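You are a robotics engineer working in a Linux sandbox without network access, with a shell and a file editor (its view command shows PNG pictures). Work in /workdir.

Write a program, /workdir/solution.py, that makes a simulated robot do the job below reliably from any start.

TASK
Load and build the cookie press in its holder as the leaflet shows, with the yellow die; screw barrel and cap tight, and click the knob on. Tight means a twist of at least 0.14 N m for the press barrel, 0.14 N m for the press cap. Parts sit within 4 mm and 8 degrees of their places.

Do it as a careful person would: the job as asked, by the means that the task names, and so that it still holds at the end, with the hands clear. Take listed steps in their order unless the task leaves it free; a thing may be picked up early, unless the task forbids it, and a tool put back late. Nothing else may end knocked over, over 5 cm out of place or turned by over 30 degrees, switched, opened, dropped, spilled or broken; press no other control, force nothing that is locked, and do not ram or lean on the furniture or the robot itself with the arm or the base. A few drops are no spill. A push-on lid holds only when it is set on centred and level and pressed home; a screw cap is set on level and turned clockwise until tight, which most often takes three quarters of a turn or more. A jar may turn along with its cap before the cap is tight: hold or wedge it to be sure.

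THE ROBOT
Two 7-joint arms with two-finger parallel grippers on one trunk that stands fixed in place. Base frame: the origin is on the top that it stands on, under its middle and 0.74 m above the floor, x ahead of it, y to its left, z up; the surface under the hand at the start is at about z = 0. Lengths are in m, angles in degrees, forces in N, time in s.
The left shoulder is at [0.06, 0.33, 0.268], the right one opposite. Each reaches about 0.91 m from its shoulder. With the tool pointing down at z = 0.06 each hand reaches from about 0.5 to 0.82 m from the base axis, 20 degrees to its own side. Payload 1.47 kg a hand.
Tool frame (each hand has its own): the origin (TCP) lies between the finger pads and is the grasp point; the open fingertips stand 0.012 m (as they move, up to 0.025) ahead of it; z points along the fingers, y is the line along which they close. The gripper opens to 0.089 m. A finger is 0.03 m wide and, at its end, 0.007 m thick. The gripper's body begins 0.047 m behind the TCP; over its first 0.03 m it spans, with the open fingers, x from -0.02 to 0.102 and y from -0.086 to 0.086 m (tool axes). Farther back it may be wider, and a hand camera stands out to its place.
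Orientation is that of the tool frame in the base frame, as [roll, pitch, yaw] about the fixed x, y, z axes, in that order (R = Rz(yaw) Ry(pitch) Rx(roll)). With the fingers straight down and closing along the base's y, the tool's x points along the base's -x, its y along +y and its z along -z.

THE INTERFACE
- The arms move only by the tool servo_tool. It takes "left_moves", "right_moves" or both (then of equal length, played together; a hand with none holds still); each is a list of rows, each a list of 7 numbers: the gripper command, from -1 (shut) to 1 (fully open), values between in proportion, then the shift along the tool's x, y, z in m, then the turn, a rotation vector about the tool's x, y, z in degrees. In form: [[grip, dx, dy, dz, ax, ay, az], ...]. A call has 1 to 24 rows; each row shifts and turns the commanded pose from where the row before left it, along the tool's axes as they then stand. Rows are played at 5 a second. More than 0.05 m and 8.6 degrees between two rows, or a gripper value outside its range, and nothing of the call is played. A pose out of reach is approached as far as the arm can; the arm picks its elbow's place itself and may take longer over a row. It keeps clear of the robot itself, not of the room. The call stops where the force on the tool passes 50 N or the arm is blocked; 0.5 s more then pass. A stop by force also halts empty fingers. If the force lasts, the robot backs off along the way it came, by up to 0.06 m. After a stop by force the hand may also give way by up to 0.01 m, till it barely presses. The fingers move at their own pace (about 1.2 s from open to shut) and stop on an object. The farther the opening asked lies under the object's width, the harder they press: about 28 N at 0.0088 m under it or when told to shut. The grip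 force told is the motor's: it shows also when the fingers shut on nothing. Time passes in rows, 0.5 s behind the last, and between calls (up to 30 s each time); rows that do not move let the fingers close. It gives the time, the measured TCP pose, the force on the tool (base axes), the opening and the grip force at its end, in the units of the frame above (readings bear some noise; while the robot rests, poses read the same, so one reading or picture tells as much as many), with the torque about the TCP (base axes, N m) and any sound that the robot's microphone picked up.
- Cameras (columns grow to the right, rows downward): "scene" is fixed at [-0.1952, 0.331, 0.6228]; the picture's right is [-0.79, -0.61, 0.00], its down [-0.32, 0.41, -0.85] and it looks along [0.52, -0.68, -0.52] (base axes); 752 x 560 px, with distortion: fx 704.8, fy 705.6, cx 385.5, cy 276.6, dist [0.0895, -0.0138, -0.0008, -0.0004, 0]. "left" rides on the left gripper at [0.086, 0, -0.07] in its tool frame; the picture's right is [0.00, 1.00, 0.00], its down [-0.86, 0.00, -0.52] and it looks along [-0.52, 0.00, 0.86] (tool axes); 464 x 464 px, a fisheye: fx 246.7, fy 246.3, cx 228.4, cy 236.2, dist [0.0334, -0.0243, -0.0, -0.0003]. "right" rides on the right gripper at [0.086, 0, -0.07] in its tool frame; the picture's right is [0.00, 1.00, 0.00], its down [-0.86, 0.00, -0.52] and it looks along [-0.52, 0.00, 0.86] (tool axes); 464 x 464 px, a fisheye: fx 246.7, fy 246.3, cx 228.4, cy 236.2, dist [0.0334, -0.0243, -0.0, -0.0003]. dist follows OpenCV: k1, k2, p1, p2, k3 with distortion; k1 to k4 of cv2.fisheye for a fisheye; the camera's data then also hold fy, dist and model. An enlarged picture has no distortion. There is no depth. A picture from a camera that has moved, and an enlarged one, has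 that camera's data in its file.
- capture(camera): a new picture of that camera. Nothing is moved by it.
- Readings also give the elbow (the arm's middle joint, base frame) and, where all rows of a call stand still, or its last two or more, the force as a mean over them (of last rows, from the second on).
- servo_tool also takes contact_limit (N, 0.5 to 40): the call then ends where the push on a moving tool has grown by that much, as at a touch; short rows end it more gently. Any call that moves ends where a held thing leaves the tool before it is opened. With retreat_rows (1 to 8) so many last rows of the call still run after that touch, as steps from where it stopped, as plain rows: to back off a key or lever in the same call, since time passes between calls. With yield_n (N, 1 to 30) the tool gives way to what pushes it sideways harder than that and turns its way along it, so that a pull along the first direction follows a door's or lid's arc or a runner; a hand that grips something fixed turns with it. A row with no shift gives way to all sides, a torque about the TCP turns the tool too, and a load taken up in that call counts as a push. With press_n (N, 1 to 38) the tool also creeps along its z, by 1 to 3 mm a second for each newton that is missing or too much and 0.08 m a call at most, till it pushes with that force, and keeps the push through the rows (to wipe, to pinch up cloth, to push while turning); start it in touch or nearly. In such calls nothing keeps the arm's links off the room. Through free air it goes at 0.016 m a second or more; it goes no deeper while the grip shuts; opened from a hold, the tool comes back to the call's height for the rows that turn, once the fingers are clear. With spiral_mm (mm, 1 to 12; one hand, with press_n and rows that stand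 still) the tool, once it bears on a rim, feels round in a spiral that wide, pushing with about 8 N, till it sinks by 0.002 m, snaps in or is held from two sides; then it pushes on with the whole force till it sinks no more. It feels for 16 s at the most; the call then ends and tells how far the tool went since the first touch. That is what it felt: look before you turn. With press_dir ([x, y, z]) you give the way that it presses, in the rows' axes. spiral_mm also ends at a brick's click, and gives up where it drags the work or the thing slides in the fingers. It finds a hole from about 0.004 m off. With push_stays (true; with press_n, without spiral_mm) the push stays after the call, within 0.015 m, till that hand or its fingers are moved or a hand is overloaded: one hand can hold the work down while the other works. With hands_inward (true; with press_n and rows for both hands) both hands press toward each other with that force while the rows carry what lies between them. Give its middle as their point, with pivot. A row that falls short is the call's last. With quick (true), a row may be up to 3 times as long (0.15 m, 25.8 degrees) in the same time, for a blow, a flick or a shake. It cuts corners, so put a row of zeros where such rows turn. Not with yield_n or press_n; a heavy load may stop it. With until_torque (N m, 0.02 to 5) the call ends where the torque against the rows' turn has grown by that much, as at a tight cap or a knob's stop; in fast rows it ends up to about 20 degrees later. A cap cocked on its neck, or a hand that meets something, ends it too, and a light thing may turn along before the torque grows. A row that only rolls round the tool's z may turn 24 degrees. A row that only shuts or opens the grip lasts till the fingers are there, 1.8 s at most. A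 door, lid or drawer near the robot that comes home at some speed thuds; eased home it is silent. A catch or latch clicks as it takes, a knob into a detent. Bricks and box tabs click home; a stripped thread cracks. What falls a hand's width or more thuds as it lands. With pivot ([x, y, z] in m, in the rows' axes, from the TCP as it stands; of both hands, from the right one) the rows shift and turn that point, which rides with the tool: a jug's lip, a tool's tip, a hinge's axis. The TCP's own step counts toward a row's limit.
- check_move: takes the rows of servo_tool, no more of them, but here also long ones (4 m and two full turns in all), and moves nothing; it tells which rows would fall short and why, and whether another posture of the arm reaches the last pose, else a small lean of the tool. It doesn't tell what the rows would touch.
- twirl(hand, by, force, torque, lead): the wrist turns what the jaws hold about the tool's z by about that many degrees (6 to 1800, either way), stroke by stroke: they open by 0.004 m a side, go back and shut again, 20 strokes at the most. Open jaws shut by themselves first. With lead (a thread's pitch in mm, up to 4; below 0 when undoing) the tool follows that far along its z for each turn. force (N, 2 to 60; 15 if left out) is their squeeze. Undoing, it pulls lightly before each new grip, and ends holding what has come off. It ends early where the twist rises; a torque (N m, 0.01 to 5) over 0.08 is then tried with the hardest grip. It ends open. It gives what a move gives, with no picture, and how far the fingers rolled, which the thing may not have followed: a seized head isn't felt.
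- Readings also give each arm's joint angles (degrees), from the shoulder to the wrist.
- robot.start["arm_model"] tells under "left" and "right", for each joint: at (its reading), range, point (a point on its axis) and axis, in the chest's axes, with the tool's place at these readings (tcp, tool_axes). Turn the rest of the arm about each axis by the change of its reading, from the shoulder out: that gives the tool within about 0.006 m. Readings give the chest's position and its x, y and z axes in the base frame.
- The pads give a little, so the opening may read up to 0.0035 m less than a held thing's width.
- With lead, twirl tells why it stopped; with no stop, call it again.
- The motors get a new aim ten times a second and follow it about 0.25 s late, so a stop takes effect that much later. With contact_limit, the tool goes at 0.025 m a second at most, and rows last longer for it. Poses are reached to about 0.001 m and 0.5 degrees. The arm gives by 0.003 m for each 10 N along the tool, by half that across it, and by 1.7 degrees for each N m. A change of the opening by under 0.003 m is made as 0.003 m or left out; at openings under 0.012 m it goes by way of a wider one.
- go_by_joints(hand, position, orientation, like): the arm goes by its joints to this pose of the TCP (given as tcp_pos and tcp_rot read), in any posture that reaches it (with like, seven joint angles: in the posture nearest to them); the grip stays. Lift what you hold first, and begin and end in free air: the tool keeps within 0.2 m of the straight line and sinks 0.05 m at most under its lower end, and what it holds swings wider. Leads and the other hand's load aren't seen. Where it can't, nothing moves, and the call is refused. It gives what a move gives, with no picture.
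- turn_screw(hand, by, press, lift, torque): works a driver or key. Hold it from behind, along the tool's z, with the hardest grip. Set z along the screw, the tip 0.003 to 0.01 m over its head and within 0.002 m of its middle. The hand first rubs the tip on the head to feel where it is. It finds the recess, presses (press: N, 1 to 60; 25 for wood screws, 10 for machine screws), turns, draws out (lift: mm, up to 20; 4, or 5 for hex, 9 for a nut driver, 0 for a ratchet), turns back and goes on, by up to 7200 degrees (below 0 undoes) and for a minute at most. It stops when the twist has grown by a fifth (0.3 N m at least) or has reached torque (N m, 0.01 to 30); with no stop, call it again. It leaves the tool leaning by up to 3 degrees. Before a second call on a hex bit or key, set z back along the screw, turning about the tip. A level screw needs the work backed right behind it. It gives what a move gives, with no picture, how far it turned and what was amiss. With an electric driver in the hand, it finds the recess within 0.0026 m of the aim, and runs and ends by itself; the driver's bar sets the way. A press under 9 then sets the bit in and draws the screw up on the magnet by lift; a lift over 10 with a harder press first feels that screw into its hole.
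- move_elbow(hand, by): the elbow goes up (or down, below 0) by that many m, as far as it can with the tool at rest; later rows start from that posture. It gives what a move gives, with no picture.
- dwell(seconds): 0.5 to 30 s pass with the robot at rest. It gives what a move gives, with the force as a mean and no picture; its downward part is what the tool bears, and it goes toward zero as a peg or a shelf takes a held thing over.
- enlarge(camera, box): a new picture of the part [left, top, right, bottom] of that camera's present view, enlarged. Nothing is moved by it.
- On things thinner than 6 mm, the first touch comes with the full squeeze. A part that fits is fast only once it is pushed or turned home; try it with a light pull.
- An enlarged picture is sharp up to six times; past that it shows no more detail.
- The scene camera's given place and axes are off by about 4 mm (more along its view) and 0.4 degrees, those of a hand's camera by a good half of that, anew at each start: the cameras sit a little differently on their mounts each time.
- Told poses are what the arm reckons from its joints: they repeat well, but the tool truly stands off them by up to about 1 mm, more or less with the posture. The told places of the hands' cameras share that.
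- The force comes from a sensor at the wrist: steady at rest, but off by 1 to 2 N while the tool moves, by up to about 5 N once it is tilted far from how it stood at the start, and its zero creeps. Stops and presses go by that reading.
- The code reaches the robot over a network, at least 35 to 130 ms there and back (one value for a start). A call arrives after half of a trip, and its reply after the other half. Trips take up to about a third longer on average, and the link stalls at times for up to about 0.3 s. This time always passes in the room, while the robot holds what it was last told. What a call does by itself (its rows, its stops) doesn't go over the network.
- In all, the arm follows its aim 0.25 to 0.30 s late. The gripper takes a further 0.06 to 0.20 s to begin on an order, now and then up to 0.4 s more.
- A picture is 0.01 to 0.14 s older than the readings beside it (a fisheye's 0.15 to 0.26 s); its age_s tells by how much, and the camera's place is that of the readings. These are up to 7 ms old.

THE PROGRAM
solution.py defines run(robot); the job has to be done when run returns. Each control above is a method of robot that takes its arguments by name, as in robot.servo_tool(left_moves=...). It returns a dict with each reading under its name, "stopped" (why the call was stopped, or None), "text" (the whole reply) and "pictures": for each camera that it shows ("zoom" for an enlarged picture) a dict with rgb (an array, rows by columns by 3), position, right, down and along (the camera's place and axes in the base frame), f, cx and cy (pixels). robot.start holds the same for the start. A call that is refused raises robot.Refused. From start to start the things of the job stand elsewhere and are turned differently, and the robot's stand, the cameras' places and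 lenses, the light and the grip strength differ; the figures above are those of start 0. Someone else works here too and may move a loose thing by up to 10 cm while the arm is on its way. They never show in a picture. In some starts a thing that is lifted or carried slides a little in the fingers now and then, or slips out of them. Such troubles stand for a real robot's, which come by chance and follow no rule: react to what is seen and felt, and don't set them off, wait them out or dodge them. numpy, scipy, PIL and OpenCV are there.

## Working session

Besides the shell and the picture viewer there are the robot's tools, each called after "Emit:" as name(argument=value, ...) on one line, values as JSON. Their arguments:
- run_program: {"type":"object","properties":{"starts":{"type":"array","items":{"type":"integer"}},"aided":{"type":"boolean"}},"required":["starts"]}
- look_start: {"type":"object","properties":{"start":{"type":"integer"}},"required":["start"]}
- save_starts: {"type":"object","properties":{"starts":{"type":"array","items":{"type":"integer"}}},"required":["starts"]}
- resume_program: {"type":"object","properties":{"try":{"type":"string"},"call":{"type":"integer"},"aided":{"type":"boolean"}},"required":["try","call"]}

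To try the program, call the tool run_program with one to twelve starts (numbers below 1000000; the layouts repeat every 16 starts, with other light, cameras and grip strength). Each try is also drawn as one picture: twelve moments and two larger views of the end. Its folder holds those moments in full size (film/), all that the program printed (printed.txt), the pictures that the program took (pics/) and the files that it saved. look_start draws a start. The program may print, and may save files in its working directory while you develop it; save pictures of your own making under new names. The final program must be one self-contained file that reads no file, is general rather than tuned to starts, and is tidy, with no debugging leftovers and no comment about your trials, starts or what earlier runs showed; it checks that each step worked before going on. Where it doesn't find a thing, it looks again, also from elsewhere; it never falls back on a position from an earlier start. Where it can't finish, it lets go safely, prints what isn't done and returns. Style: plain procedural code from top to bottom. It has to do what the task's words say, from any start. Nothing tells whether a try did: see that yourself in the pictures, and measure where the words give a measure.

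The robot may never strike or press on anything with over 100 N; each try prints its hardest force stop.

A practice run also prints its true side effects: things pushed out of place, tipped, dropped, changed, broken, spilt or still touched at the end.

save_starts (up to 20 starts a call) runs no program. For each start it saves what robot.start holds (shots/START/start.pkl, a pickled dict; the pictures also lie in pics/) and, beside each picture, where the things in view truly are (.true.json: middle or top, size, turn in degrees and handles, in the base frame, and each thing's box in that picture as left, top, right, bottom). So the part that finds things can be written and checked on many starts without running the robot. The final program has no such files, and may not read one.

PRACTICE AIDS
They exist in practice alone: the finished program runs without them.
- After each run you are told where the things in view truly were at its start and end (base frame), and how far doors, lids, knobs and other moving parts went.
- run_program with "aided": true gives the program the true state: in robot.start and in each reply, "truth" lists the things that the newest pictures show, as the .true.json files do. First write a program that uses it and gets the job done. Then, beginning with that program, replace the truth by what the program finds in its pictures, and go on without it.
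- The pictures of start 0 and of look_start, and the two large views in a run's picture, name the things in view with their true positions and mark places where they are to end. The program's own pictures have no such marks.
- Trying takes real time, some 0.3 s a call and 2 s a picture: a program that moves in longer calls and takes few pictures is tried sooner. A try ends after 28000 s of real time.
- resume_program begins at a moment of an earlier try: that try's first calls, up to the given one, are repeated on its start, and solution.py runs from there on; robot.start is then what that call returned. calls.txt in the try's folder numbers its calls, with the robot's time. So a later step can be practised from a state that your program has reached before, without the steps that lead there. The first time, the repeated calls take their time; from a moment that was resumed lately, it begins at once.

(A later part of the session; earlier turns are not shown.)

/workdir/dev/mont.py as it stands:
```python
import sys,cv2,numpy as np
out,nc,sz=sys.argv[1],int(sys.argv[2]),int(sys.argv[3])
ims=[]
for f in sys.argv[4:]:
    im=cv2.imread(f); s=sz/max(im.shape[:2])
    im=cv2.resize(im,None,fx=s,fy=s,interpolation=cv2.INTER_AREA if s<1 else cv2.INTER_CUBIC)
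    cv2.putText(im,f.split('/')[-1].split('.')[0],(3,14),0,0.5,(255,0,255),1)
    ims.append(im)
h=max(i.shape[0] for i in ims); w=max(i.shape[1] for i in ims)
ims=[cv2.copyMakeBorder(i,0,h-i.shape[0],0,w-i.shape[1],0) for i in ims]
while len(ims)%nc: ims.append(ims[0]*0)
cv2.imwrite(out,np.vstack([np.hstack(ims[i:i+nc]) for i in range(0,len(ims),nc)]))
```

Emit:
run_program(starts=[9,0])

```text
start 9: the program ran to its end; ended at 269 s after 180 calls; force stops 0; side effects: none; picture: runs/017_start9/film.png
truly, at the start (base frame, m): press ring middle [0.434, 0.063, 0.011], turned -131.0 degrees; press die middle [0.411, -0.203, 0.004], turned 7.0 degrees; cocoa dough middle [0.443, -0.288, 0.014], turned 126.0 degrees; vanilla dough middle [0.242, -0.164, 0.014], turned 93.0 degrees; press piston middle [0.295, -0.368, 0.035], turned -111.0 degrees; press barrel middle [0.433, -0.04, 0.044], turned -90.0 degrees; press cap middle [0.255, -0.092, 0.008], turned -177.0 degrees; press knob middle [0.339, -0.298, 0.012], turned -153.0 degrees; leaflet middle [0.603, -0.125, 0.133], turned -94.0 degrees; press die middle [0.343, 0.01, 0.004], turned -90.0 degrees; round mould cup middle [0.408, 0.145, 0.015], turned -90.0 degrees; press die middle [0.258, 0.01, 0.004], turned -90.0 degrees; hexagon mould cup middle [0.328, 0.145, 0.015], turned -106.0 degrees; mould button middle [0.438, 0.23, 0.008], turned -90.0 degrees; square mould cup middle [0.248, 0.153, 0.015], turned -98.0 degrees; mould button middle [0.243, 0.212, 0.008], turned -90.0 degrees
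truly, at the end (base frame, m): press ring middle [0.329, -0.19, 0.023], turned 90.0 degrees; press die middle [0.329, -0.189, 0.02], turned -175.0 degrees; cocoa dough middle [0.443, -0.288, 0.014], turned 126.0 degrees; vanilla dough middle [0.242, -0.164, 0.014], turned 93.0 degrees; press piston middle [0.295, -0.368, 0.035], turned -111.0 degrees; press barrel middle [0.433, -0.04, 0.044], turned -90.0 degrees; press cap middle [0.255, -0.092, 0.008], turned -177.0 degrees; press knob middle [0.339, -0.298, 0.012], turned -153.0 degrees; leaflet middle [0.622, 0.34, 0.133], turned -90.0 degrees; mould button middle [0.438, 0.23, 0.008], turned -90.0 degrees; mould spring middle [0.243, 0.33, 0.01], turned -90.0 degrees; mould button middle [0.243, 0.27, 0.008], turned -90.0 degrees; round mould cup middle [0.408, 0.145, 0.015], turned -90.0 degrees; hexagon mould cup middle [0.328, 0.145, 0.015], turned -106.0 degrees; mould button middle [0.243, 0.212, 0.008], turned -90.0 degrees; square stamp middle [0.408, 0.527, 0.032], turned -81.0 degrees
and): the force on the tool changed by as much as was asked; the  
[87] in place ring 1.00
[87] ==== die 128.4
[87] pick die right lean -0 [ 20. -10.   0. 145.  -0.  45.  20.]
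[90] inspect die score 0.90 support 0.84 [ 411.1 -203.8    4. ] up 1.0
[101] gripped r [0.4106, -0.2035, 0.0271] yaw -0.2 F [-0.4, 0.7, 0.9] Tz 0.01 w 0.0408 28.0  
[102] station [  27.  -25.   -0.  158.   -0.   47. -152.] 200
[105] hold die slid [-0.01  0.    0.06] turned 1.2 support 1.00
[111] lowered die to 31.5 r [0.328, -0.1904, 0.0583] yaw 179.6 F [-0.1, 0.7, 1.1] Tz 0.01 w 0.0408 27.6 stopped in row 17 (right hand): the force on the tool changed by as much as was asked; the 
[116] in place die 1.00
[116] ==== barrel 166.0
[116] pick barrel right lean -0 [  38.    4.    0.  120.   -0.   56. -157.]
[119] inspect barrel score 0.72 support 0.49 [433.  -39.9  44. ] up 1.0
[119] inspect barrel score 0.72 support 0.49 [433.  -39.9  44. ] up 1.0
[119] inspect barrel score 0.63 support 0.11 [465.4 -35.1  22.2] up 0.0
[119] inspect barrel score 0.62 support 0.25 [465.6 -40.6  22.2] up 0.0
Looking for the barrel
[144] things {'cap': [256.0, -93.0, 8.0, np.float64(1.0)], 'vanilla': [243.0, -165.0, 14.0, np.float64(1.0)], 'barrel': [437.0, -40.0, 44.0, np.float64(1.0)], 'piston': [295.0, -369.0, 35.0, np.float64(1.0)], 'cocoa': [444.0, -290.0, 14.0, np.float64(1.0)], 'knob': [341.0, -300.0, 12.0, np.float64(1.0)]}
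[144] pick barrel left lean -0 [ 44.  13.   0. 108.   0.  59. 150.]
[147] inspect barrel score 0.91 support 0.53 [432.9 -39.7  44. ] up 1.0
[147] inspect barrel score 0.91 support 0.53 [432.9 -39.7  44. ] up 1.0
[147] inspect barrel score 0.68 support 0.09 [439.3 -61.9  22.2] up 0.0
[147] inspect barrel score 0.65 support 0.19 [444.5 -58.9  22.2] up 0.0
Looking for the barrel
[172] things {'cap': [256.0, -92.0, 8.0, np.float64(1.0)], 'vanilla': [243.0, -164.0, 14.0, np.float64(1.0)], 'barrel': [436.0, -40.0, 44.0, np.float64(1.0)], 'piston': [295.0, -369.0, 35.0, np.float64(1.0)], 'cocoa': [444.0, -290.0, 14.0, np.float64(1.0)], 'knob': [341.0, -300.0, 12.0, np.float64(1.0)]}
[172] pick barrel right lean -0 [ 38.   4.   0. 120.  -0.  56.  98.]
[176] inspect barrel score 0.52 support 0.48 [433.3 -39.9  44. ] up 1.0
[176] inspect barrel score 0.52 support 0.48 [433.3 -39.9  44. ] up 1.0
[176] inspect barrel score 0.42 support 0.11 [423.7 -16.8  22.2] up 0.0
[176] inspect barrel score 0.40 support 0.19 [427.2 -18.3  22.2] up 0.0
Not fitted: barrel, cocoa, vanilla, piston, cap, knob

start 0: the program ran to its end; ended at 599 s after 368 calls; force stops 0; side effects: none; picture: runs/017_start0/film.png
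truly, at the start (base frame, m): press ring middle [0.185, -0.293, 0.011], turned -126.0 degrees; press die middle [0.368, -0.064, 0.004], turned 123.0 degrees; cocoa dough middle [0.19, -0.15, 0.014], turned -85.0 degrees; vanilla dough middle [0.412, -0.24, 0.014], turned -43.0 degrees; press piston middle [0.399, -0.316, 0.035], turned -55.0 degrees; press barrel middle [0.457, 0.0, 0.022], turned 82.0 degrees; press cap middle [0.436, -0.16, 0.008], turned 4.0 degrees; press knob middle [0.142, -0.44, 0.012], turned -118.0 degrees; press die middle [0.343, 0.01, 0.004], turned -90.0 degrees; press die middle [0.258, 0.01, 0.004], turned -90.0 degrees; leaflet middle [0.625, -0.188, 0.133], turned -90.0 degrees; round mould cup middle [0.408, 0.145, 0.015], turned -90.0 degrees; hexagon mould cup middle [0.328, 0.145, 0.015], turned -106.0 degrees; square mould cup middle [0.248, 0.153, 0.015], turned -98.0 degrees; mould button middle [0.438, 0.23, 0.008], turned -90.0 degrees; mould button middle [0.243, 0.212, 0.008], turned -90.0 degrees
truly, at the end (base frame, m): press ring middle [0.328, -0.19, 0.023], turned -93.0 degrees; press die middle [0.328, -0.19, 0.02], turned -161.0 degrees; cocoa dough middle [0.19, -0.15, 0.014], turned -85.0 degrees; vanilla dough middle [0.412, -0.24, 0.014], turned -43.0 degrees; press piston middle [0.399, -0.316, 0.035], turned -55.0 degrees; press barrel middle [0.328, -0.19, 0.066], turned -139.0 degrees; press cap middle [0.436, -0.16, 0.008], turned 4.0 degrees; press knob middle [0.142, -0.44, 0.012], turned -118.0 degrees; leaflet middle [0.622, 0.34, 0.133], turned -90.0 degrees; mould button middle [0.438, 0.23, 0.008], turned -90.0 degrees; mould spring middle [0.243, 0.33, 0.01], turned -90.0 degrees; mould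 button middle [0.243, 0.27, 0.008], turned -90.0 degrees; round mould cup middle [0.408, 0.145, 0.015], turned -90.0 degrees; hexagon mould cup middle [0.328, 0.145, 0.015], turned -106.0 degrees; mould button middle [0.243, 0.212, 0.008], turned -90.0 degrees; square stamp middle [0.408, 0.527, 0.032], turned -81.0 degrees
 barrel score 0.52 support 0.21 [ 315.8 -318.7   22.2] up 0.0
Looking for the barrel
[250] things {'cap': [437.0, -162.0, 8.0, np.float64(1.0)], 'vanilla': [413.0, -242.0, 14.0, np.float64(1.0)], 'piston': [401.0, -317.0, 35.0, np.float64(1.0)], 'cocoa': [191.0, -151.0, 14.0, np.float64(1.0)], 'knob': [147.0, -436.0, 12.0, np.float64(1.0)], 'barrel': [291.0, -321.0, 44.0, np.float64(1.0)]}
[250] pick barrel right lean -0 [  2. -50.  -0. 164.   0.  66. 107.]
[253] inspect barrel score 0.31 support 0.52 [ 290.9 -322.    44. ] up 1.0
[253] inspect barrel score 0.31 support 0.52 [ 290.9 -322.    44. ] up 1.0
[253] inspect barrel score 0.30 support 0.13 [ 293.  -314.8   22.2] up 0.0
[253] inspect barrel score 0.30 support 0.17 [ 290.7 -319.5   22.2] up 0.0
Looking for the barrel
[277] things {'cap': [438.0, -162.0, 8.0, np.float64(1.0)], 'vanilla': [413.0, -242.0, 14.0, np.float64(1.0)], 'piston': [401.0, -317.0, 35.0, np.float64(1.0)], 'cocoa': [191.0, -152.0, 14.0, np.float64(1.0)], 'knob': [146.0, -437.0, 12.0, np.float64(1.0)], 'barrel': [291.0, -322.0, 44.0, np.float64(1.0)]}
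[277] pick barrel left lean -0 [ 60.  55.  26.  44. -21.  84. 153.]
[282] inspect barrel score 0.77 support 0.66 [ 290.9 -320.7   44. ] up 1.0
[292] gripped l [0.2906, -0.321, 0.0793] yaw 75.0 F [0.1, 0.7, 2.2] Tz 0.01 w 0.0449 26.6  
[293] station [63. 24. -0. 92.  0. 64. 92.] 200
[296] hold barrel slid [ 2.94 -0.   -1.45] turned -7.3 support 0.56
[302] lowered barrel to 26.8 l [0.3289, -0.1905, 0.1051] yaw 30.1 F [0.1, 0.1, -0.5] Tz 0.0 w 0.0449 26.8  
[309] stroke 26.8 l [0.3281, -0.1903, 0.1051] yaw -150.6 F [-0.7, 0.8, 4.4] Tz 0.07 w 0.0449 27.0  
[315] stroke 24.6 l [0.328, -0.1909, 0.1029] yaw -150.2 F [-0.5, 1.5, 4.0] Tz 0.05 w 0.0445 26.8  
[323] stroke 22.7 l [0.3287, -0.1902, 0.101] yaw -149.9 F [0.0, 1.8, 4.4] Tz 0.06 w 0.0445 27.0  
[327] stroke 20.9 l [0.3289, -0.1897, 0.0992] yaw -150.1 F [0.9, 2.0, 2.8] Tz 0.04 w 0.0449 27.3  
[335] stroke 19.5 l [0.3287, -0.1906, 0.0978] yaw -150.4 F [-0.1, 1.6, 4.6] Tz 0.06 w 0.0449 27.0  
[343] stroke 18.4 l [0.3288, -0.1904, 0.0967] yaw -150.2 F [0.0, 2.0, 6.4] Tz 0.05 w 0.0449 27.2  
[351] stroke 15.5 l [0.3283, -0.1909, 0.0938] yaw -150.1 F [-0.4, 1.8, 4.6] Tz 0.05 w 0.0449 27.1  
[359] stroke 13.7 l [0.3281, -0.1906, 0.092] yaw -150.5 F [-1.2, 1.5, 4.5] Tz 0.05 w 0.0449 27.8  
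[364] stroke 11.8 l [0.3287, -0.1907, 0.0901] yaw -150.4 F [-0.4, 1.8, 4.8] Tz 0.05 w 0.0449 27.6  
Not fitted: barrel, cocoa, vanilla, piston, cap, knob
```

```bash
cd /workdir; ls runs/017_start0 runs/017_start9; cut -c1-220 runs/017_start0/printed.txt | head -70; python3 dev/mont.py v/a.png 5 380 runs/017_start0/d*barrel.jpg runs/017_start9/d*barrel.jpg
```

```text
runs/017_start0:
calls.txt
d059_inspect_ring.jpg
d059_inspect_ring.pkl
d062_inspect_ring.jpg
d062_inspect_ring.pkl
d077_hold_ring.jpg
d077_hold_ring.pkl
d086_place_ring.jpg
d086_place_ring.pkl
d090_inspect_die.jpg
d090_inspect_die.pkl
d131_inspect_die.jpg
d131_inspect_die.pkl
d145_hold_die.jpg
d145_hold_die.pkl
d156_place_die.jpg
d156_place_die.pkl
d160_inspect_barrel.jpg
d160_inspect_barrel.pkl
d202_inspect_barrel.jpg
d202_inspect_barrel.pkl
d217_hold_barrel.jpg
d217_hold_barrel.pkl
d225_inspect_barrel.jpg
d225_inspect_barrel.pkl
d253_inspect_barrel.jpg
d253_inspect_barrel.pkl
d282_inspect_barrel.jpg
d282_inspect_barrel.pkl
d296_hold_barrel.jpg
d296_hold_barrel.pkl
film
film.png
pics
printed.txt
solution.py

runs/017_start9:
calls.txt
d053_inspect_ring.jpg
d053_inspect_ring.pkl
d068_hold_ring.jpg
d068_hold_ring.pkl
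d087_place_ring.jpg
d087_place_ring.pkl
d090_inspect_die.jpg
d090_inspect_die.pkl
d105_hold_die.jpg
d105_hold_die.pkl
d116_place_die.jpg
d116_place_die.pkl
d119_inspect_barrel.jpg
d119_inspect_barrel.pkl
d147_inspect_barrel.jpg
d147_inspect_barrel.pkl
d176_inspect_barrel.jpg
d176_inspect_barrel.pkl
film
film.png
pics
printed.txt
solution.py
holder fit [4, 3, 3, 4] [ 328.58 -190.34   -0.24   -0.89   -1.97    2.8     0.61    1.29    1.25] rms 0.155
holder fit [4, 3, 3, 4] [ 328.58 -190.34   -0.24   -0.86   -1.95    2.8     0.72    1.2     1.19] rms 0.155
holder fit [4, 4, 2, 4] [ 329.16 -190.85    0.01    0.72    1.98   -0.42    3.84    0.72   -0.04] rms 0.495
holder fit [4, 4, 2, 4] [ 329.16 -190.84    0.02    0.71    2.     -0.42    3.97    0.77   -0.01] rms 0.492
[50] things {'cap': [437.0, -161.0, 8.0, np.float64(1.0)], 'die': [369.0, -65.0, 4.0, np.float64(1.0)], 'vanilla': [414.0, -242.0, 14.0, np.float64(1.0)], 'barrel': [459.0, -3.0, 22.0, np.float64(0.0)], 'piston': [401.0,
[50] ==== ring 81.1
[50] pick ring left lean -0 [ 59.  41.  28.  78. -20.  66. 137.]
[59] inspect ring score 0.77 support 0.38 [ 181.3 -299.3   10.7] up 1.0
[59] inspect ring score 0.77 support 0.38 [ 181.3 -299.3   10.7] up 1.0
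[59] inspect ring score 0.77 support 0.39 [ 181.3 -299.3   10.8] up 1.0
[59] inspect ring score 0.75 support 0.99 [ 184.6 -294.9   10.7] up 1.0
[59] pick ring left lean -0 [ 59.  41.  28.  78. -20.  66. 143.]
[62] inspect ring score 0.80 support 0.99 [ 185.3 -294.2   10.8] up 1.0
[73] gripped l [0.1854, -0.2941, 0.0332] yaw 53.1 F [0.2, -0.1, 0.3] Tz 0.01 w 0.0538 27.2  
[74] station [ 63.  27.  -0.  96.   0.  57. 152.] 200
[77] hold ring slid [-0.58  0.    0.85] turned -0.4 support 0.97
[81] lowered ring to 11.7 l [0.3279, -0.1911, 0.0452] yaw 89.7 F [0.3, 0.0, 0.3] Tz 0.01 w 0.0538 27.0 stopped in row 20 (left hand): the force on the tool changed by as much as was asked; the  
[86] in place ring 1.00
[86] ==== die 135.9
[86] pick die left lean -0 [ 52.  13.  -0. 118.   0.  49. 127.]
[90] inspect die score 0.91 support 0.90 [368.6 -64.7   4. ] up 1.0
[101] gripped l [0.3679, -0.0652, 0.0264] yaw 75.2 F [0.1, -0.1, 0.0] Tz 0.0 w 0.0406 26.8  
[102] station [63. 27. -0. 96.  0. 56. 77.] 200
[103] STOPPED go_by_joints stopped (left hand): the held thing left the tool; the commanded pose is now the measured one
Stopped on the way: stopped (left hand): the held thing left the tool; the commanded pose is now the measured one
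The die has slipped out
Looking for the die
[128] things {'cap': [438.0, -161.0, 8.0, np.float64(1.0)], 'vanilla': [414.0, -242.0, 14.0, np.float64(1.0)], 'die': [263.0, -168.0, 4.0, np.float64(1.0)], 'barrel': [459.0, -3.0, 22.0, np.float64(0.0)], 'piston': [401.
[128] pick die right lean -0 [ 20. -38.  20. 165.  16.  52.  26.]
[131] inspect die score 0.89 support 0.65 [ 262.4 -167.6    4. ] up 1.0
[142] gripped r [0.2628, -0.1678, 0.0267] yaw 0.0 F [0.2, 0.2, 0.5] Tz 0.0 w 0.041 27.7  
[143] station [ 27. -25.  -0. 158.   0.  47.  12.] 200
[145] hold die slid [-7.92 -0.    8.14] turned -6.7 support 0.69
[151] lowered die to 32.1 r [0.3293, -0.1915, 0.0589] yaw 14.8 F [0.1, 0.3, 1.4] Tz 0.0 w 0.041 27.8 stopped in row 16 (right hand): the force on the tool changed by as much as was asked; the 
[156] in place die 1.00
[156] ==== barrel 235.9
[156] pick barrel right lean -45 [  33.    5.    0.  136.   87.   28. -119.]
[160] inspect barrel score 0.88 support 0.67 [458.5  -0.6  22.2] up 0.0
[171] gripped r [0.4578, -0.008, 0.0293] yaw 82.1 F [0.0, -0.3, 1.0] Tz 0.04 w 0.0 23.0  
[172] missed r [0.4586, -0.0084, 0.0297] yaw 82.2 F [-0.1, -0.1, 1.0] Tz 0.03 w 0.0608 0.1  
Missed the barrel
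Looking for the barrel
[198] things {'cap': [437.0, -162.0, 8.0, np.float64(1.0)], 'vanilla': [413.0, -242.0, 14.0, np.float64(1.0)], 'barrel': [420.0, -89.0, 22.0, np.float64(0.0)], 'piston': [401.0, -317.0, 35.0, np.float64(1.0)], 'cocoa': [
[198] pick barrel left lean -45 [ 63.  52.  -0.  60. -29. 103. 140.]
[202] inspect barrel score 0.90 support 0.66 [418.7 -87.5  22.2] up 0.0
[213] gripped l [0.4157, -0.0945, 0.0301] yaw 68.6 F [-2.9, -0.3, 0.8] Tz -0.28 w 0.0449 27.2  
[217] hold barrel slid [-4.26  0.    5.14] turned 1.0 support 0.32
[219] set down -1.1 l [0.2843, -0.3156, 0.0507] yaw 139.8 F [-0.5, -0.3, 1.6] Tz 0.05 w 0.0449 27.4 stopped in row 15 (left hand): the force on the tool changed by as much as was asked; the  
[221] pick barrel left lean -0 [ 59.  54.  26.  46. -21.  83. -82.]
[225] inspect barrel score 0.66 support 0.53 [ 290.2 -320.8   44. ] up 1.0
[225] inspect barrel score 0.66 support 0.55 [ 290.1 -320.7   44. ] up 1.0
[225] inspect barrel score 0.56 support 0.22 [ 313.4 -318.8   22.2] up 0.0
[225] inspect barrel score 0.52 support 0.21 [ 315.8 -318.7   22.2] up 0.0
Looking for the barrel
[250] things {'cap': [437.0, -162.0, 8.0, np.float64(1.0)], 'vanilla': [413.0, -242.0, 14.0, np.float64(1.0)], 'piston': [401.0, -317.0, 35.0, np.float64(1.0)], 'cocoa': [191.0, -151.0, 14.0, np.float64(1.0)], 'knob': [1
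[250] pick barrel right lean -0 [  2. -50.  -0. 164.   0.  66. 107.]
[253] inspect barrel score 0.31 support 0.52 [ 290.9 -322.    44. ] up 1.0
[253] inspect barrel score 0.31 support 0.52 [ 290.9 -322.    44. ] up 1.0
[253] inspect barrel score 0.30 support 0.13 [ 293.  -314.8   22.2] up 0.0
[253] inspect barrel score 0.30 support 0.17 [ 290.7 -319.5   22.2] up 0.0
Looking for the barrel
[277] things {'cap': [438.0, -162.0, 8.0, np.float64(1.0)], 'vanilla': [413.0, -242.0, 14.0, np.float64(1.0)], 'piston': [401.0, -317.0, 35.0, np.float64(1.0)], 'cocoa': [191.0, -152.0, 14.0, np.float64(1.0)], 'knob': [1
[277] pick barrel left lean -0 [ 60.  55.  26.  44. -21.  84. 153.]
[282] inspect barrel score 0.77 support 0.66 [ 290.9 -320.7   44. ] up 1.0
[292] gripped l [0.2906, -0.321, 0.0793] yaw 75.0 F [0.1, 0.7, 2.2] Tz 0.01 w 0.0449 26.6  
[293] station [63. 24. -0. 92.  0. 64. 92.] 200
[296] hold barrel slid [ 2.94 -0.   -1.45] turned -7.3 support 0.56
[302] lowered barrel to 26.8 l [0.3289, -0.1905, 0.1051] yaw 30.1 F [0.1, 0.1, -0.5] Tz 0.0 w 0.0449 26.8  
[309] stroke 26.8 l [0.3281, -0.1903, 0.1051] yaw -150.6 F [-0.7, 0.8, 4.4] Tz 0.07 w 0.0449 27.0  
[315] stroke 24.6 l [0.328, -0.1909, 0.1029] yaw -150.2 F [-0.5, 1.5, 4.0] Tz 0.05 w 0.0445 26.8  
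```

View /workdir/v/a.png

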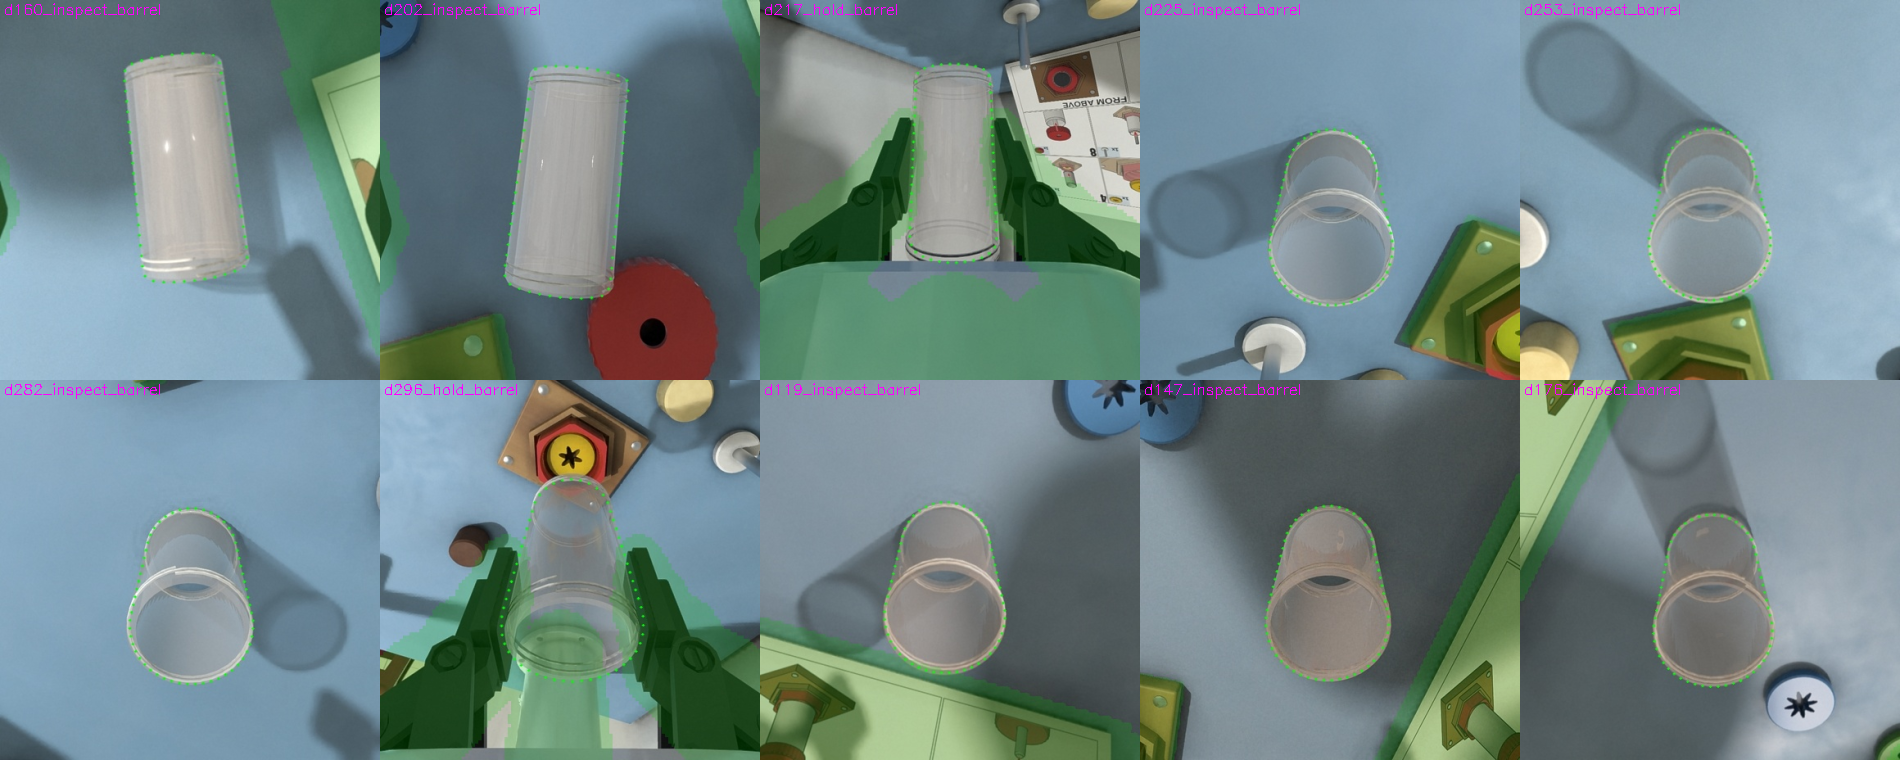

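```bash
cd /workdir && ls && wc -l src/*.py && cat src/a_head.py src/b_arm.py src/c_move.py
```

```text
dev
pics
runs
shots
solution.py
src
start0
v
   62 src/a_head.py
  176 src/b_arm.py
  119 src/c_move.py
  131 src/d_see.py
   85 src/e_fit.py
  210 src/f_find.py
  208 src/g_plan.py
  272 src/h_hold.py
  331 src/i_build.py
   44 src/z_debug.py
 1638 total
"""Loads and builds the cookie press in its holder.

The parts are found in the hand cameras' pictures and fitted in the leaflet's order. One hand, the
builder, fits them all from straight above. A part that it can't take that way (it lies on its side,
or stands too near the wall or the robot) is first set upright on a free spot.
Lengths are in m, angles in degrees, forces in N.
"""
import cv2
import numpy as np
from scipy import ndimage
from scipy.optimize import least_squares
from scipy.spatial.transform import Rotation

HANDS = ("right", "left")
OTHER = {"left": "right", "right": "left"}
PARKED = {"left": [0, -30, 0, 130, 0, 80, 0], "right": [120, 10, -120, 55, 0, 110, 0]}
SWIVELS = (0, -25, 25, -50, 50, -80, 80)
UP = np.array([0.0, 0.0, 1.0])
FULL_OPENING = 0.089
LEAFLET_WIDTH = 0.42
FOLDED = np.array([0.0, 0.0, 0.0, 180.0, 0.0, 0.0, 0.0])

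# The arm's links as capsules (link, from, to, radius), measured from its foot in the posture FOLDED.
LINKS = [
    (0, (0, 0, 0.0), (0, 0, 0.15), 0.052),
    (1, (0, 0, 0.19), (0, 0, 0.267), 0.052),
    (2, (0, 0.075, 0.267), (0, 0.075, 0.37), 0.052),
    (2, (0, 0.035, 0.395), (0, 0, 0.42), 0.05),
    (3, (0, 0, 0.46), (0.01, 0.03, 0.51), 0.05),
    (3, (0.03, 0.025, 0.54), (0.0525, 0.015, 0.56), 0.052),
    (4, (0.0525, -0.08, 0.56), (0.12, -0.06, 0.49), 0.055),
    (4, (0.13, -0.01, 0.46), (0.13, 0, 0.39), 0.047),
    (5, (0.13, -0.02, 0.35), (0.13, -0.055, 0.30), 0.036),
    (5, (0.13, -0.058, 0.26), (0.13, -0.06, 0.2185), 0.04),
    (6, (0.13, 0, 0.2185), (0.206, 0, 0.215), 0.044),
    (6, (0.17, 0, 0.19), (0.206, 0, 0.15), 0.042),
]
# The mast between the arms as balls (x, y, z, radius).
MAST = [(0, 0, 0.02, 0.055), (0, 0, 0.065, 0.045), (0.035, 0, 0.11, 0.04), (-0.06, 0, 0.11, 0.045)] + [
    (0, 0, z, 0.03) for z in np.arange(0.11, 0.9, 0.04)]

# What the program knows so far: the robot, its last readings and the things on the table.
S = {}


def turn(axis, degrees):
    """Rotation matrix (or a stack of them) about a unit axis."""
    return Rotation.from_rotvec(np.radians(np.asarray(degrees, float))[..., None] * np.asarray(axis, float)).as_matrix()


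def unit(vector):
    return vector / np.linalg.norm(vector, axis=-1, keepdims=True)


def angle_between(a, b):
    return np.degrees(np.arccos(np.clip(np.sum(unit(a) * unit(b), axis=-1), -1, 1)))


def tool_axes(yaw, lean=0.0):
    """The tool pointing down with its camera toward yaw; a lean above 0 lowers the camera."""
    return turn(UP, yaw) @ turn([0, 1, 0], lean) @ np.diag([1.0, -1.0, -1.0])


# ---------------------------------------------------------------- the arms' geometry

def link_frames(points, axes, change):
    """How each link is turned and shifted by a change of the joint angles (one change a row)."""
    R = np.tile(np.eye(3), (len(change), 1, 1))
    t = np.zeros((len(change), 3))
    frames = [(R, t)]
    for i in range(7):
        pivot = R @ points[i] + t
        R = R @ turn(axes[i], change[:, i])
        t = pivot - R @ points[i]
        frames.append((R, t))
    return frames


def learn_arm(hand):
    """Restates the robot's arm model in the posture FOLDED and covers the links with balls."""
    start = S["robot"].start
    model = start["arm_model"][hand]
    points = np.array(model["point"]) + start["chest position"]
    axes = unit(np.array(model["axis"]))
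    frames = [(R[0], t[0]) for R, t in link_frames(points, axes, (FOLDED - model["at"])[None])]
    R, t = frames[7]
    arm = {"points": np.array([Ri @ p + ti for (Ri, ti), p in zip(frames, points)]),
           "axes": np.array([Ri @ a for (Ri, _), a in zip(frames, axes)]),
           "tcp": R @ (np.array(model["tcp"]) + start["chest position"]) + t,
           "tool": R @ Rotation.from_matrix(np.array(model["tool_axes"]).T).as_matrix(),
           "range": np.array(model["range"])}
    arm["foot"] = arm["points"][0] * [1, 1, 0]
    balls = []
    for link, a, b, radius in LINKS:
        count = int(np.linalg.norm(np.subtract(a, b)) / 0.045) + 2
        balls += [(link, *(arm["foot"] + p), radius) for p in np.linspace(a, b, count)]
    arm["balls"] = np.array(balls)
    return arm


def forward(hand, q):
    """TCP places, tool axes and link frames for a stack of postures."""
    arm = S["arm"][hand]
    frames = link_frames(arm["points"], arm["axes"], np.atleast_2d(q) - FOLDED)
    R, t = frames[7]
    return R @ arm["tcp"] + t, R @ arm["tool"], frames


def inverse(hand, p, R, q, joints=range(7), rounds=10):
    """Postures near q that reach the poses (p, R) by the given joints, and which of them are sound."""
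    arm, joints, q = S["arm"][hand], list(joints), np.array(q, float)
    for _ in range(rounds):
        tcp, tool, frames = forward(hand, q)
        error = np.c_[p - tcp, 0.3 * Rotation.from_matrix(R @ tool.transpose(0, 2, 1)).as_rotvec()]
        axes = np.stack([frames[i][0] @ arm["axes"][i] for i in joints], 1)
        points = np.stack([frames[i][0] @ arm["points"][i] + frames[i][1] for i in joints], 1)
        J = np.concatenate([np.cross(axes, tcp[:, None] - points), 0.3 * axes], 2)
        step = (J @ np.linalg.solve(J.transpose(0, 2, 1) @ J + 2e-5 * np.eye(6), error[..., None]))[..., 0]
        q[:, joints] += np.degrees(step / np.maximum(1, np.abs(step).max(1, keepdims=True) / 0.5))
    q[:, 6] = (q[:, 6] + 180) % 360 - 180
    low, high = arm["range"][:, 0] + [8, 8, 8, 42, 8, 8, 5], arm["range"][:, 1] - [8, 8, 8, 3, 8, 8, 5]
    return q, (np.linalg.norm(error, axis=1) < 0.001) & np.all((q > low) & (q < high), axis=1)


def postures(hand, p, R, swivels=SWIVELS):
    """Postures with the elbow up or swung aside for each pose: (index of the pose, posture)."""
    arm = S["arm"][hand]
    index = np.repeat(np.arange(len(R)), len(swivels))
    p, R = np.broadcast_to(p, (len(R), 3))[index], R[index]
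    wrist = p - 0.25 * R[:, :, 2] - arm["foot"]
    bearing = np.degrees(np.arctan2(wrist[:, 1], wrist[:, 0]))
    roll = (bearing - np.degrees(np.arctan2(R[:, 0, 1], -R[:, 1, 1])) + 180) % 360 - 180
    sense = np.sign(arm["axes"][0, 2])
    q = np.tile([0.0, 0, 0, 135, 0, 45, 0], (len(index), 1))
    q[:, 2] = np.tile(swivels, len(index) // len(swivels))
    q[:, 0], q[:, 6] = sense * bearing - q[:, 2], sense * roll
    q, sound = inverse(hand, p, R, q, joints=(0, 1, 3, 4, 5, 6), rounds=14)
    return index[sound], q[sound]


def tip_reach(opening):
    """How far the fingertips stand ahead of the TCP: they swing on links of 55 mm."""
    return np.sqrt(0.055 ** 2 - (opening / 2 - 0.009) ** 2) - 0.030


def hand_balls(opening):
    """The gripper as balls (x, y, z, radius) in the tool frame; the first 18 are the fingers' ends."""
    tip, y = tip_reach(opening), opening / 2
    sides = (-1, 1)
    balls = [(x, s * (y + r - 0.0005), tip - back, r) for s in sides for x in (-0.0115, 0, 0.0115)
             for back, r in ((0.0035, 0.004), (0.012, 0.0045), (0.023, 0.0055))]
    for s in sides:
        balls += [(x, s * (y + 0.008), tip - 0.036, 0.009) for x in (-0.008, 0.008)]
        balls += [(0, s * (y + 0.017), tip - 0.048, 0.013), (0, s * (y + 0.026), tip - 0.062, 0.015),
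                  (0, s * 0.033, -0.068, 0.021), (0, s * 0.026, -0.097, 0.03), (0, s * 0.042, -0.14, 0.014),
                  (-0.037, s * 0.01, -0.11, 0.02)]
    balls += [(0, 0, -0.068, 0.022), (0, 0, -0.13, 0.04), (0.086, 0, -0.074, 0.022), (0.058, 0, -0.097, 0.012)]
    return np.array(balls)


def arm_balls(hand, frames):
    balls = S["arm"][hand]["balls"]
    links = balls[:, 0].astype(int)
    centres = np.stack([frames[k][0] @ p + frames[k][1] for k, p in zip(links, balls[:, 1:4])], 1)
    return centres, balls[:, 4], links


def robot_balls(hand, q, opening=FULL_OPENING):
    """An arm and its gripper in one posture, as balls in the base frame."""
    tcp, tool, frames = forward(hand, q)
    centres, radii, _ = arm_balls(hand, frames)
    gripper = hand_balls(opening)
    return np.r_[np.c_[centres[0], radii], np.c_[gripper[:, :3] @ tool[0].T + tcp[0], gripper[:, 3]]]


def gap_to_balls(centres, radii, others, other_radii):
    square = (np.sum(centres ** 2, -1)[..., None] + np.sum(others ** 2, -1)[..., None, :]
              - 2 * centres @ np.swapaxes(others, -1, -2))
    return (np.sqrt(np.maximum(square, 0)) - radii[:, None] - other_radii).min(axis=(1, 2))


def gap_to_room(centres, radii):
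    """Least distance from the balls to the walls and the leaflets, each bounded by planes."""
    gap = np.full(len(centres), 1.0)
    for planes in S["walls"] + S["leaflets"]:
        gap = np.minimum(gap, ((centres @ planes[:, :3].T - planes[:, 3]).max(2) - radii).min(1))
    return gap


def gap_to_posts(centres, radii, posts):
    """Least distance from the balls to upright cylinders (x, y, radius, height)."""
    gap = np.full(len(centres), 1.0)
    for x, y, radius, height in posts:
        aside = np.hypot(centres[..., 0] - x, centres[..., 1] - y) - radius
        above = centres[..., 2] - height
        outside = np.hypot(np.maximum(aside, 0), np.maximum(above, 0)) + np.minimum(np.maximum(aside, above), 0)
        gap = np.minimum(gap, (outside - radii).min(1))
    return gap


def clearance(hand, q, balls, posts, other, floor=0.0):
    """Room to spare in each posture; below 0 is too close.

    balls are the gripper and its load, posts the things on the table, other the other arm's balls.
    """
    tcp, tool, frames = forward(hand, q)
    centres, radii, links = arm_balls(hand, frames)
    gripper = np.einsum("nij,kj->nki", tool, balls[:, :3]) + tcp[:, None]
    end = np.concatenate([centres[:, links >= 5], gripper[:, 18:]], 1)
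    end_radii = np.r_[radii[links >= 5], balls[18:, 3]]
    moving = np.concatenate([centres[:, links >= 2], gripper], 1)
    moving_radii = np.r_[radii[links >= 2], balls[:, 3]]
    mast = np.array(MAST)
    gaps = [gap_to_room(centres[:, links >= 2], radii[links >= 2]) - 0.015,
            gap_to_room(gripper, balls[:, 3]) - 0.005,
            gap_to_posts(gripper, balls[:, 3], posts) - 0.002,
            gap_to_posts(centres[:, links >= 4], radii[links >= 4], posts) - 0.015,
            (centres[:, links >= 4, 2] - radii[links >= 4]).min(1) - 0.03,
            gap_to_balls(end, end_radii, centres[:, links <= 2], radii[links <= 2]) - 0.008,
            gap_to_balls(gripper[:, :18], balls[:18, 3], centres[:, links == 0], radii[links == 0]) - 0.012,
            gap_to_balls(moving, moving_radii, mast[:, :3], mast[:, 3]) - 0.008,
            gap_to_balls(moving, moving_radii, other[:, :3], other[:, 3]) - 0.012]
    if floor:
        gaps.append((gripper[..., 2] - balls[:, 3]).min(1) - floor)
    else:
        body = len(hand_balls(0.0))
        gaps.append((gripper[:, 18:body, 2] - balls[18:body, 3]).min(1) - 0.005)
    S['gaps'] = np.array(gaps)  # DEBUG
    return np.min(gaps, axis=0)


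def wedge(middle, back, width):
    """A leaflet on its stand, as planes (normal, offset), from the middle of its front edge."""
    side = np.cross(UP, back)
    face = -0.892 * back + 0.452 * UP
    return np.array([[*face, face @ middle], [*UP, 0.268], [*side, side @ middle + width / 2],
                     [*-side, -side @ middle + width / 2], [*back, back @ middle + 0.2]])


# ---------------------------------------------------------------- moving

def call(control, **arguments):
    """Calls one of the robot's controls and keeps its readings."""
    reply = getattr(S["robot"], control)(**arguments)
    if "left_tcp_pos" in reply:
        S["now"] = reply
    return reply


def tool_pose(hand):
    angles = S["now"][hand + "_tcp_rot"]
    return np.array(S["now"][hand + "_tcp_pos"]), Rotation.from_euler("xyz", angles, degrees=True).as_matrix()


def posture(hand):
    return np.array(S["now"][hand + "_joint angles"])


def opening(hand):
    return S["now"][hand + "_width"]


def play(hand, steps, **options):
    """Plays steps (shift, turn) with the present grip; returns why it was stopped, or None."""
    rows = [[S["grip"][hand]] + [float(x) for x in step] for step in steps]
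    for first in range(0, len(rows), 24):
        reply = call("servo_tool", **{hand + "_moves": rows[first:first + 24]}, **options)
        if reply["stopped"]:
            return reply["stopped"]
    return None


def set_grip(hand, width, rows=1):
    S["grip"][hand] = float(np.clip(2 * width / FULL_OPENING - 1, -1, 1))
    play(hand, np.zeros((rows, 6)))


def straight_steps(hand, p, R, pace):
    p0, R0 = tool_pose(hand)
    swing = Rotation.from_matrix(R0.T @ R).as_rotvec(degrees=True)
    count = int(max(np.linalg.norm(p - p0) / pace, np.linalg.norm(swing) / 8)) + 1
    axes = R0 @ Rotation.from_rotvec(np.arange(count)[:, None] * swing / count, degrees=True).as_matrix()
    return [np.r_[Ri.T @ (p - p0), swing] / count for Ri in axes]


def move(hand, p, R=None, pace=0.025, **options):
    """Moves the tool along a straight line; returns why it was stopped, or None."""
    return play(hand, straight_steps(hand, p, tool_pose(hand)[1] if R is None else R, pace), **options)


def align(hand, p, R):
    """Moves the tool to a near pose and takes out what error is left."""
    for _ in range(4):
        p0, R0 = tool_pose(hand)
        if np.linalg.norm(p - p0) < 0.0003 and Rotation.from_matrix(R0.T @ R).magnitude() < 0.005:
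            break
        if move(hand, p, R):
            break


def route_clearance(hand, corners, *scene):
    """Least clearance along routes given by their corner postures, shaped (route, corner, joint)."""
    share = np.linspace(0, 1, 26)[1:, None]
    q = corners[:, :-1, None] * (1 - share) + corners[:, 1:, None] * share
    return clearance(hand, q.reshape(-1, 7), *scene).reshape(len(corners), -1).min(1)


def find_route(hand, start, goal, balls, posts, other):
    """Corner postures of a clear way through joint space that keeps the hand up, or None."""
    tcp, tool, _ = forward(hand, [start, goal])
    lowest = (np.einsum("nj,kj->nk", tool[:, 2], balls[:, :3]) + tcp[:, 2:] - balls[:, 3]).min()
    scene = balls, posts, other, max(min(S["headroom"], lowest - 0.006), 0.001)
    need = min(0.003, clearance(hand, [start, goal], *scene).min() - 0.001)
    if route_clearance(hand, np.array([[start, goal]]), *scene)[0] >= need:
        return [goal]
    limits = S["arm"][hand]["range"]
    for shares, spread in (([0.5], 8), ([0.5], 18), ([0.1, 0.9], 12), ([0.5], 30), ([0.1, 0.9], 22), ([0.2, 0.8], 35)):
        vias = start + np.array(shares)[:, None] * (goal - start)
        vias = vias + S["random"].normal(size=(400, len(shares), 7)) * spread * [1, 1, 1, 1, 1, 1, 2.5]
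        vias = np.clip(vias, limits[:, 0] + 8, limits[:, 1] - 8)
        vias = vias[clearance(hand, vias.reshape(-1, 7), *scene).reshape(400, -1).min(1) > 0.01][:60]
        if len(vias):
            routes = np.concatenate([np.tile(start, (len(vias), 1, 1)), vias, np.tile(goal, (len(vias), 1, 1))], 1)
            length = np.linalg.norm(np.diff(routes, axis=1) * [1, 1, 1, 1, 1, 1, 0.4], axis=2).sum(1)
            length[route_clearance(hand, routes, *scene) < need] = np.inf
            if np.isfinite(length.min()):
                return list(routes[np.argmin(length), 1:])
    return None


def other_arm(hand):
    """The other arm as it stands now."""
    return robot_balls(OTHER[hand], posture(OTHER[hand]), opening(OTHER[hand]))


def travel(hand, goal, balls, posts):
    """Takes the arm to a posture through free air; tells whether it got there."""
    for _ in range(3):
        route = find_route(hand, posture(hand), np.asarray(goal, float), balls, posts, other_arm(hand))
        if route is None:
            return False
        try:
            for corner in route:
                start = posture(hand)
                count = int(np.max(np.abs(corner - start) / [35, 35, 35, 35, 45, 45, 170])) + 1
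                for q in np.linspace(start, corner, count + 1)[1:]:
                    tcp, tool, _ = forward(hand, q)
                    angles = Rotation.from_matrix(tool[0]).as_euler("xyz", degrees=True)
                    reply = call("go_by_joints", hand=hand, position=tcp[0].tolist(),
                                 orientation=angles.tolist(), like=q.tolist())
                    if reply["stopped"]:
                        print("Stopped on the way:", reply["stopped"])
                        return False
            return True
        except S["robot"].Refused as refusal:
            print("Refused:", refusal)
    return False
```

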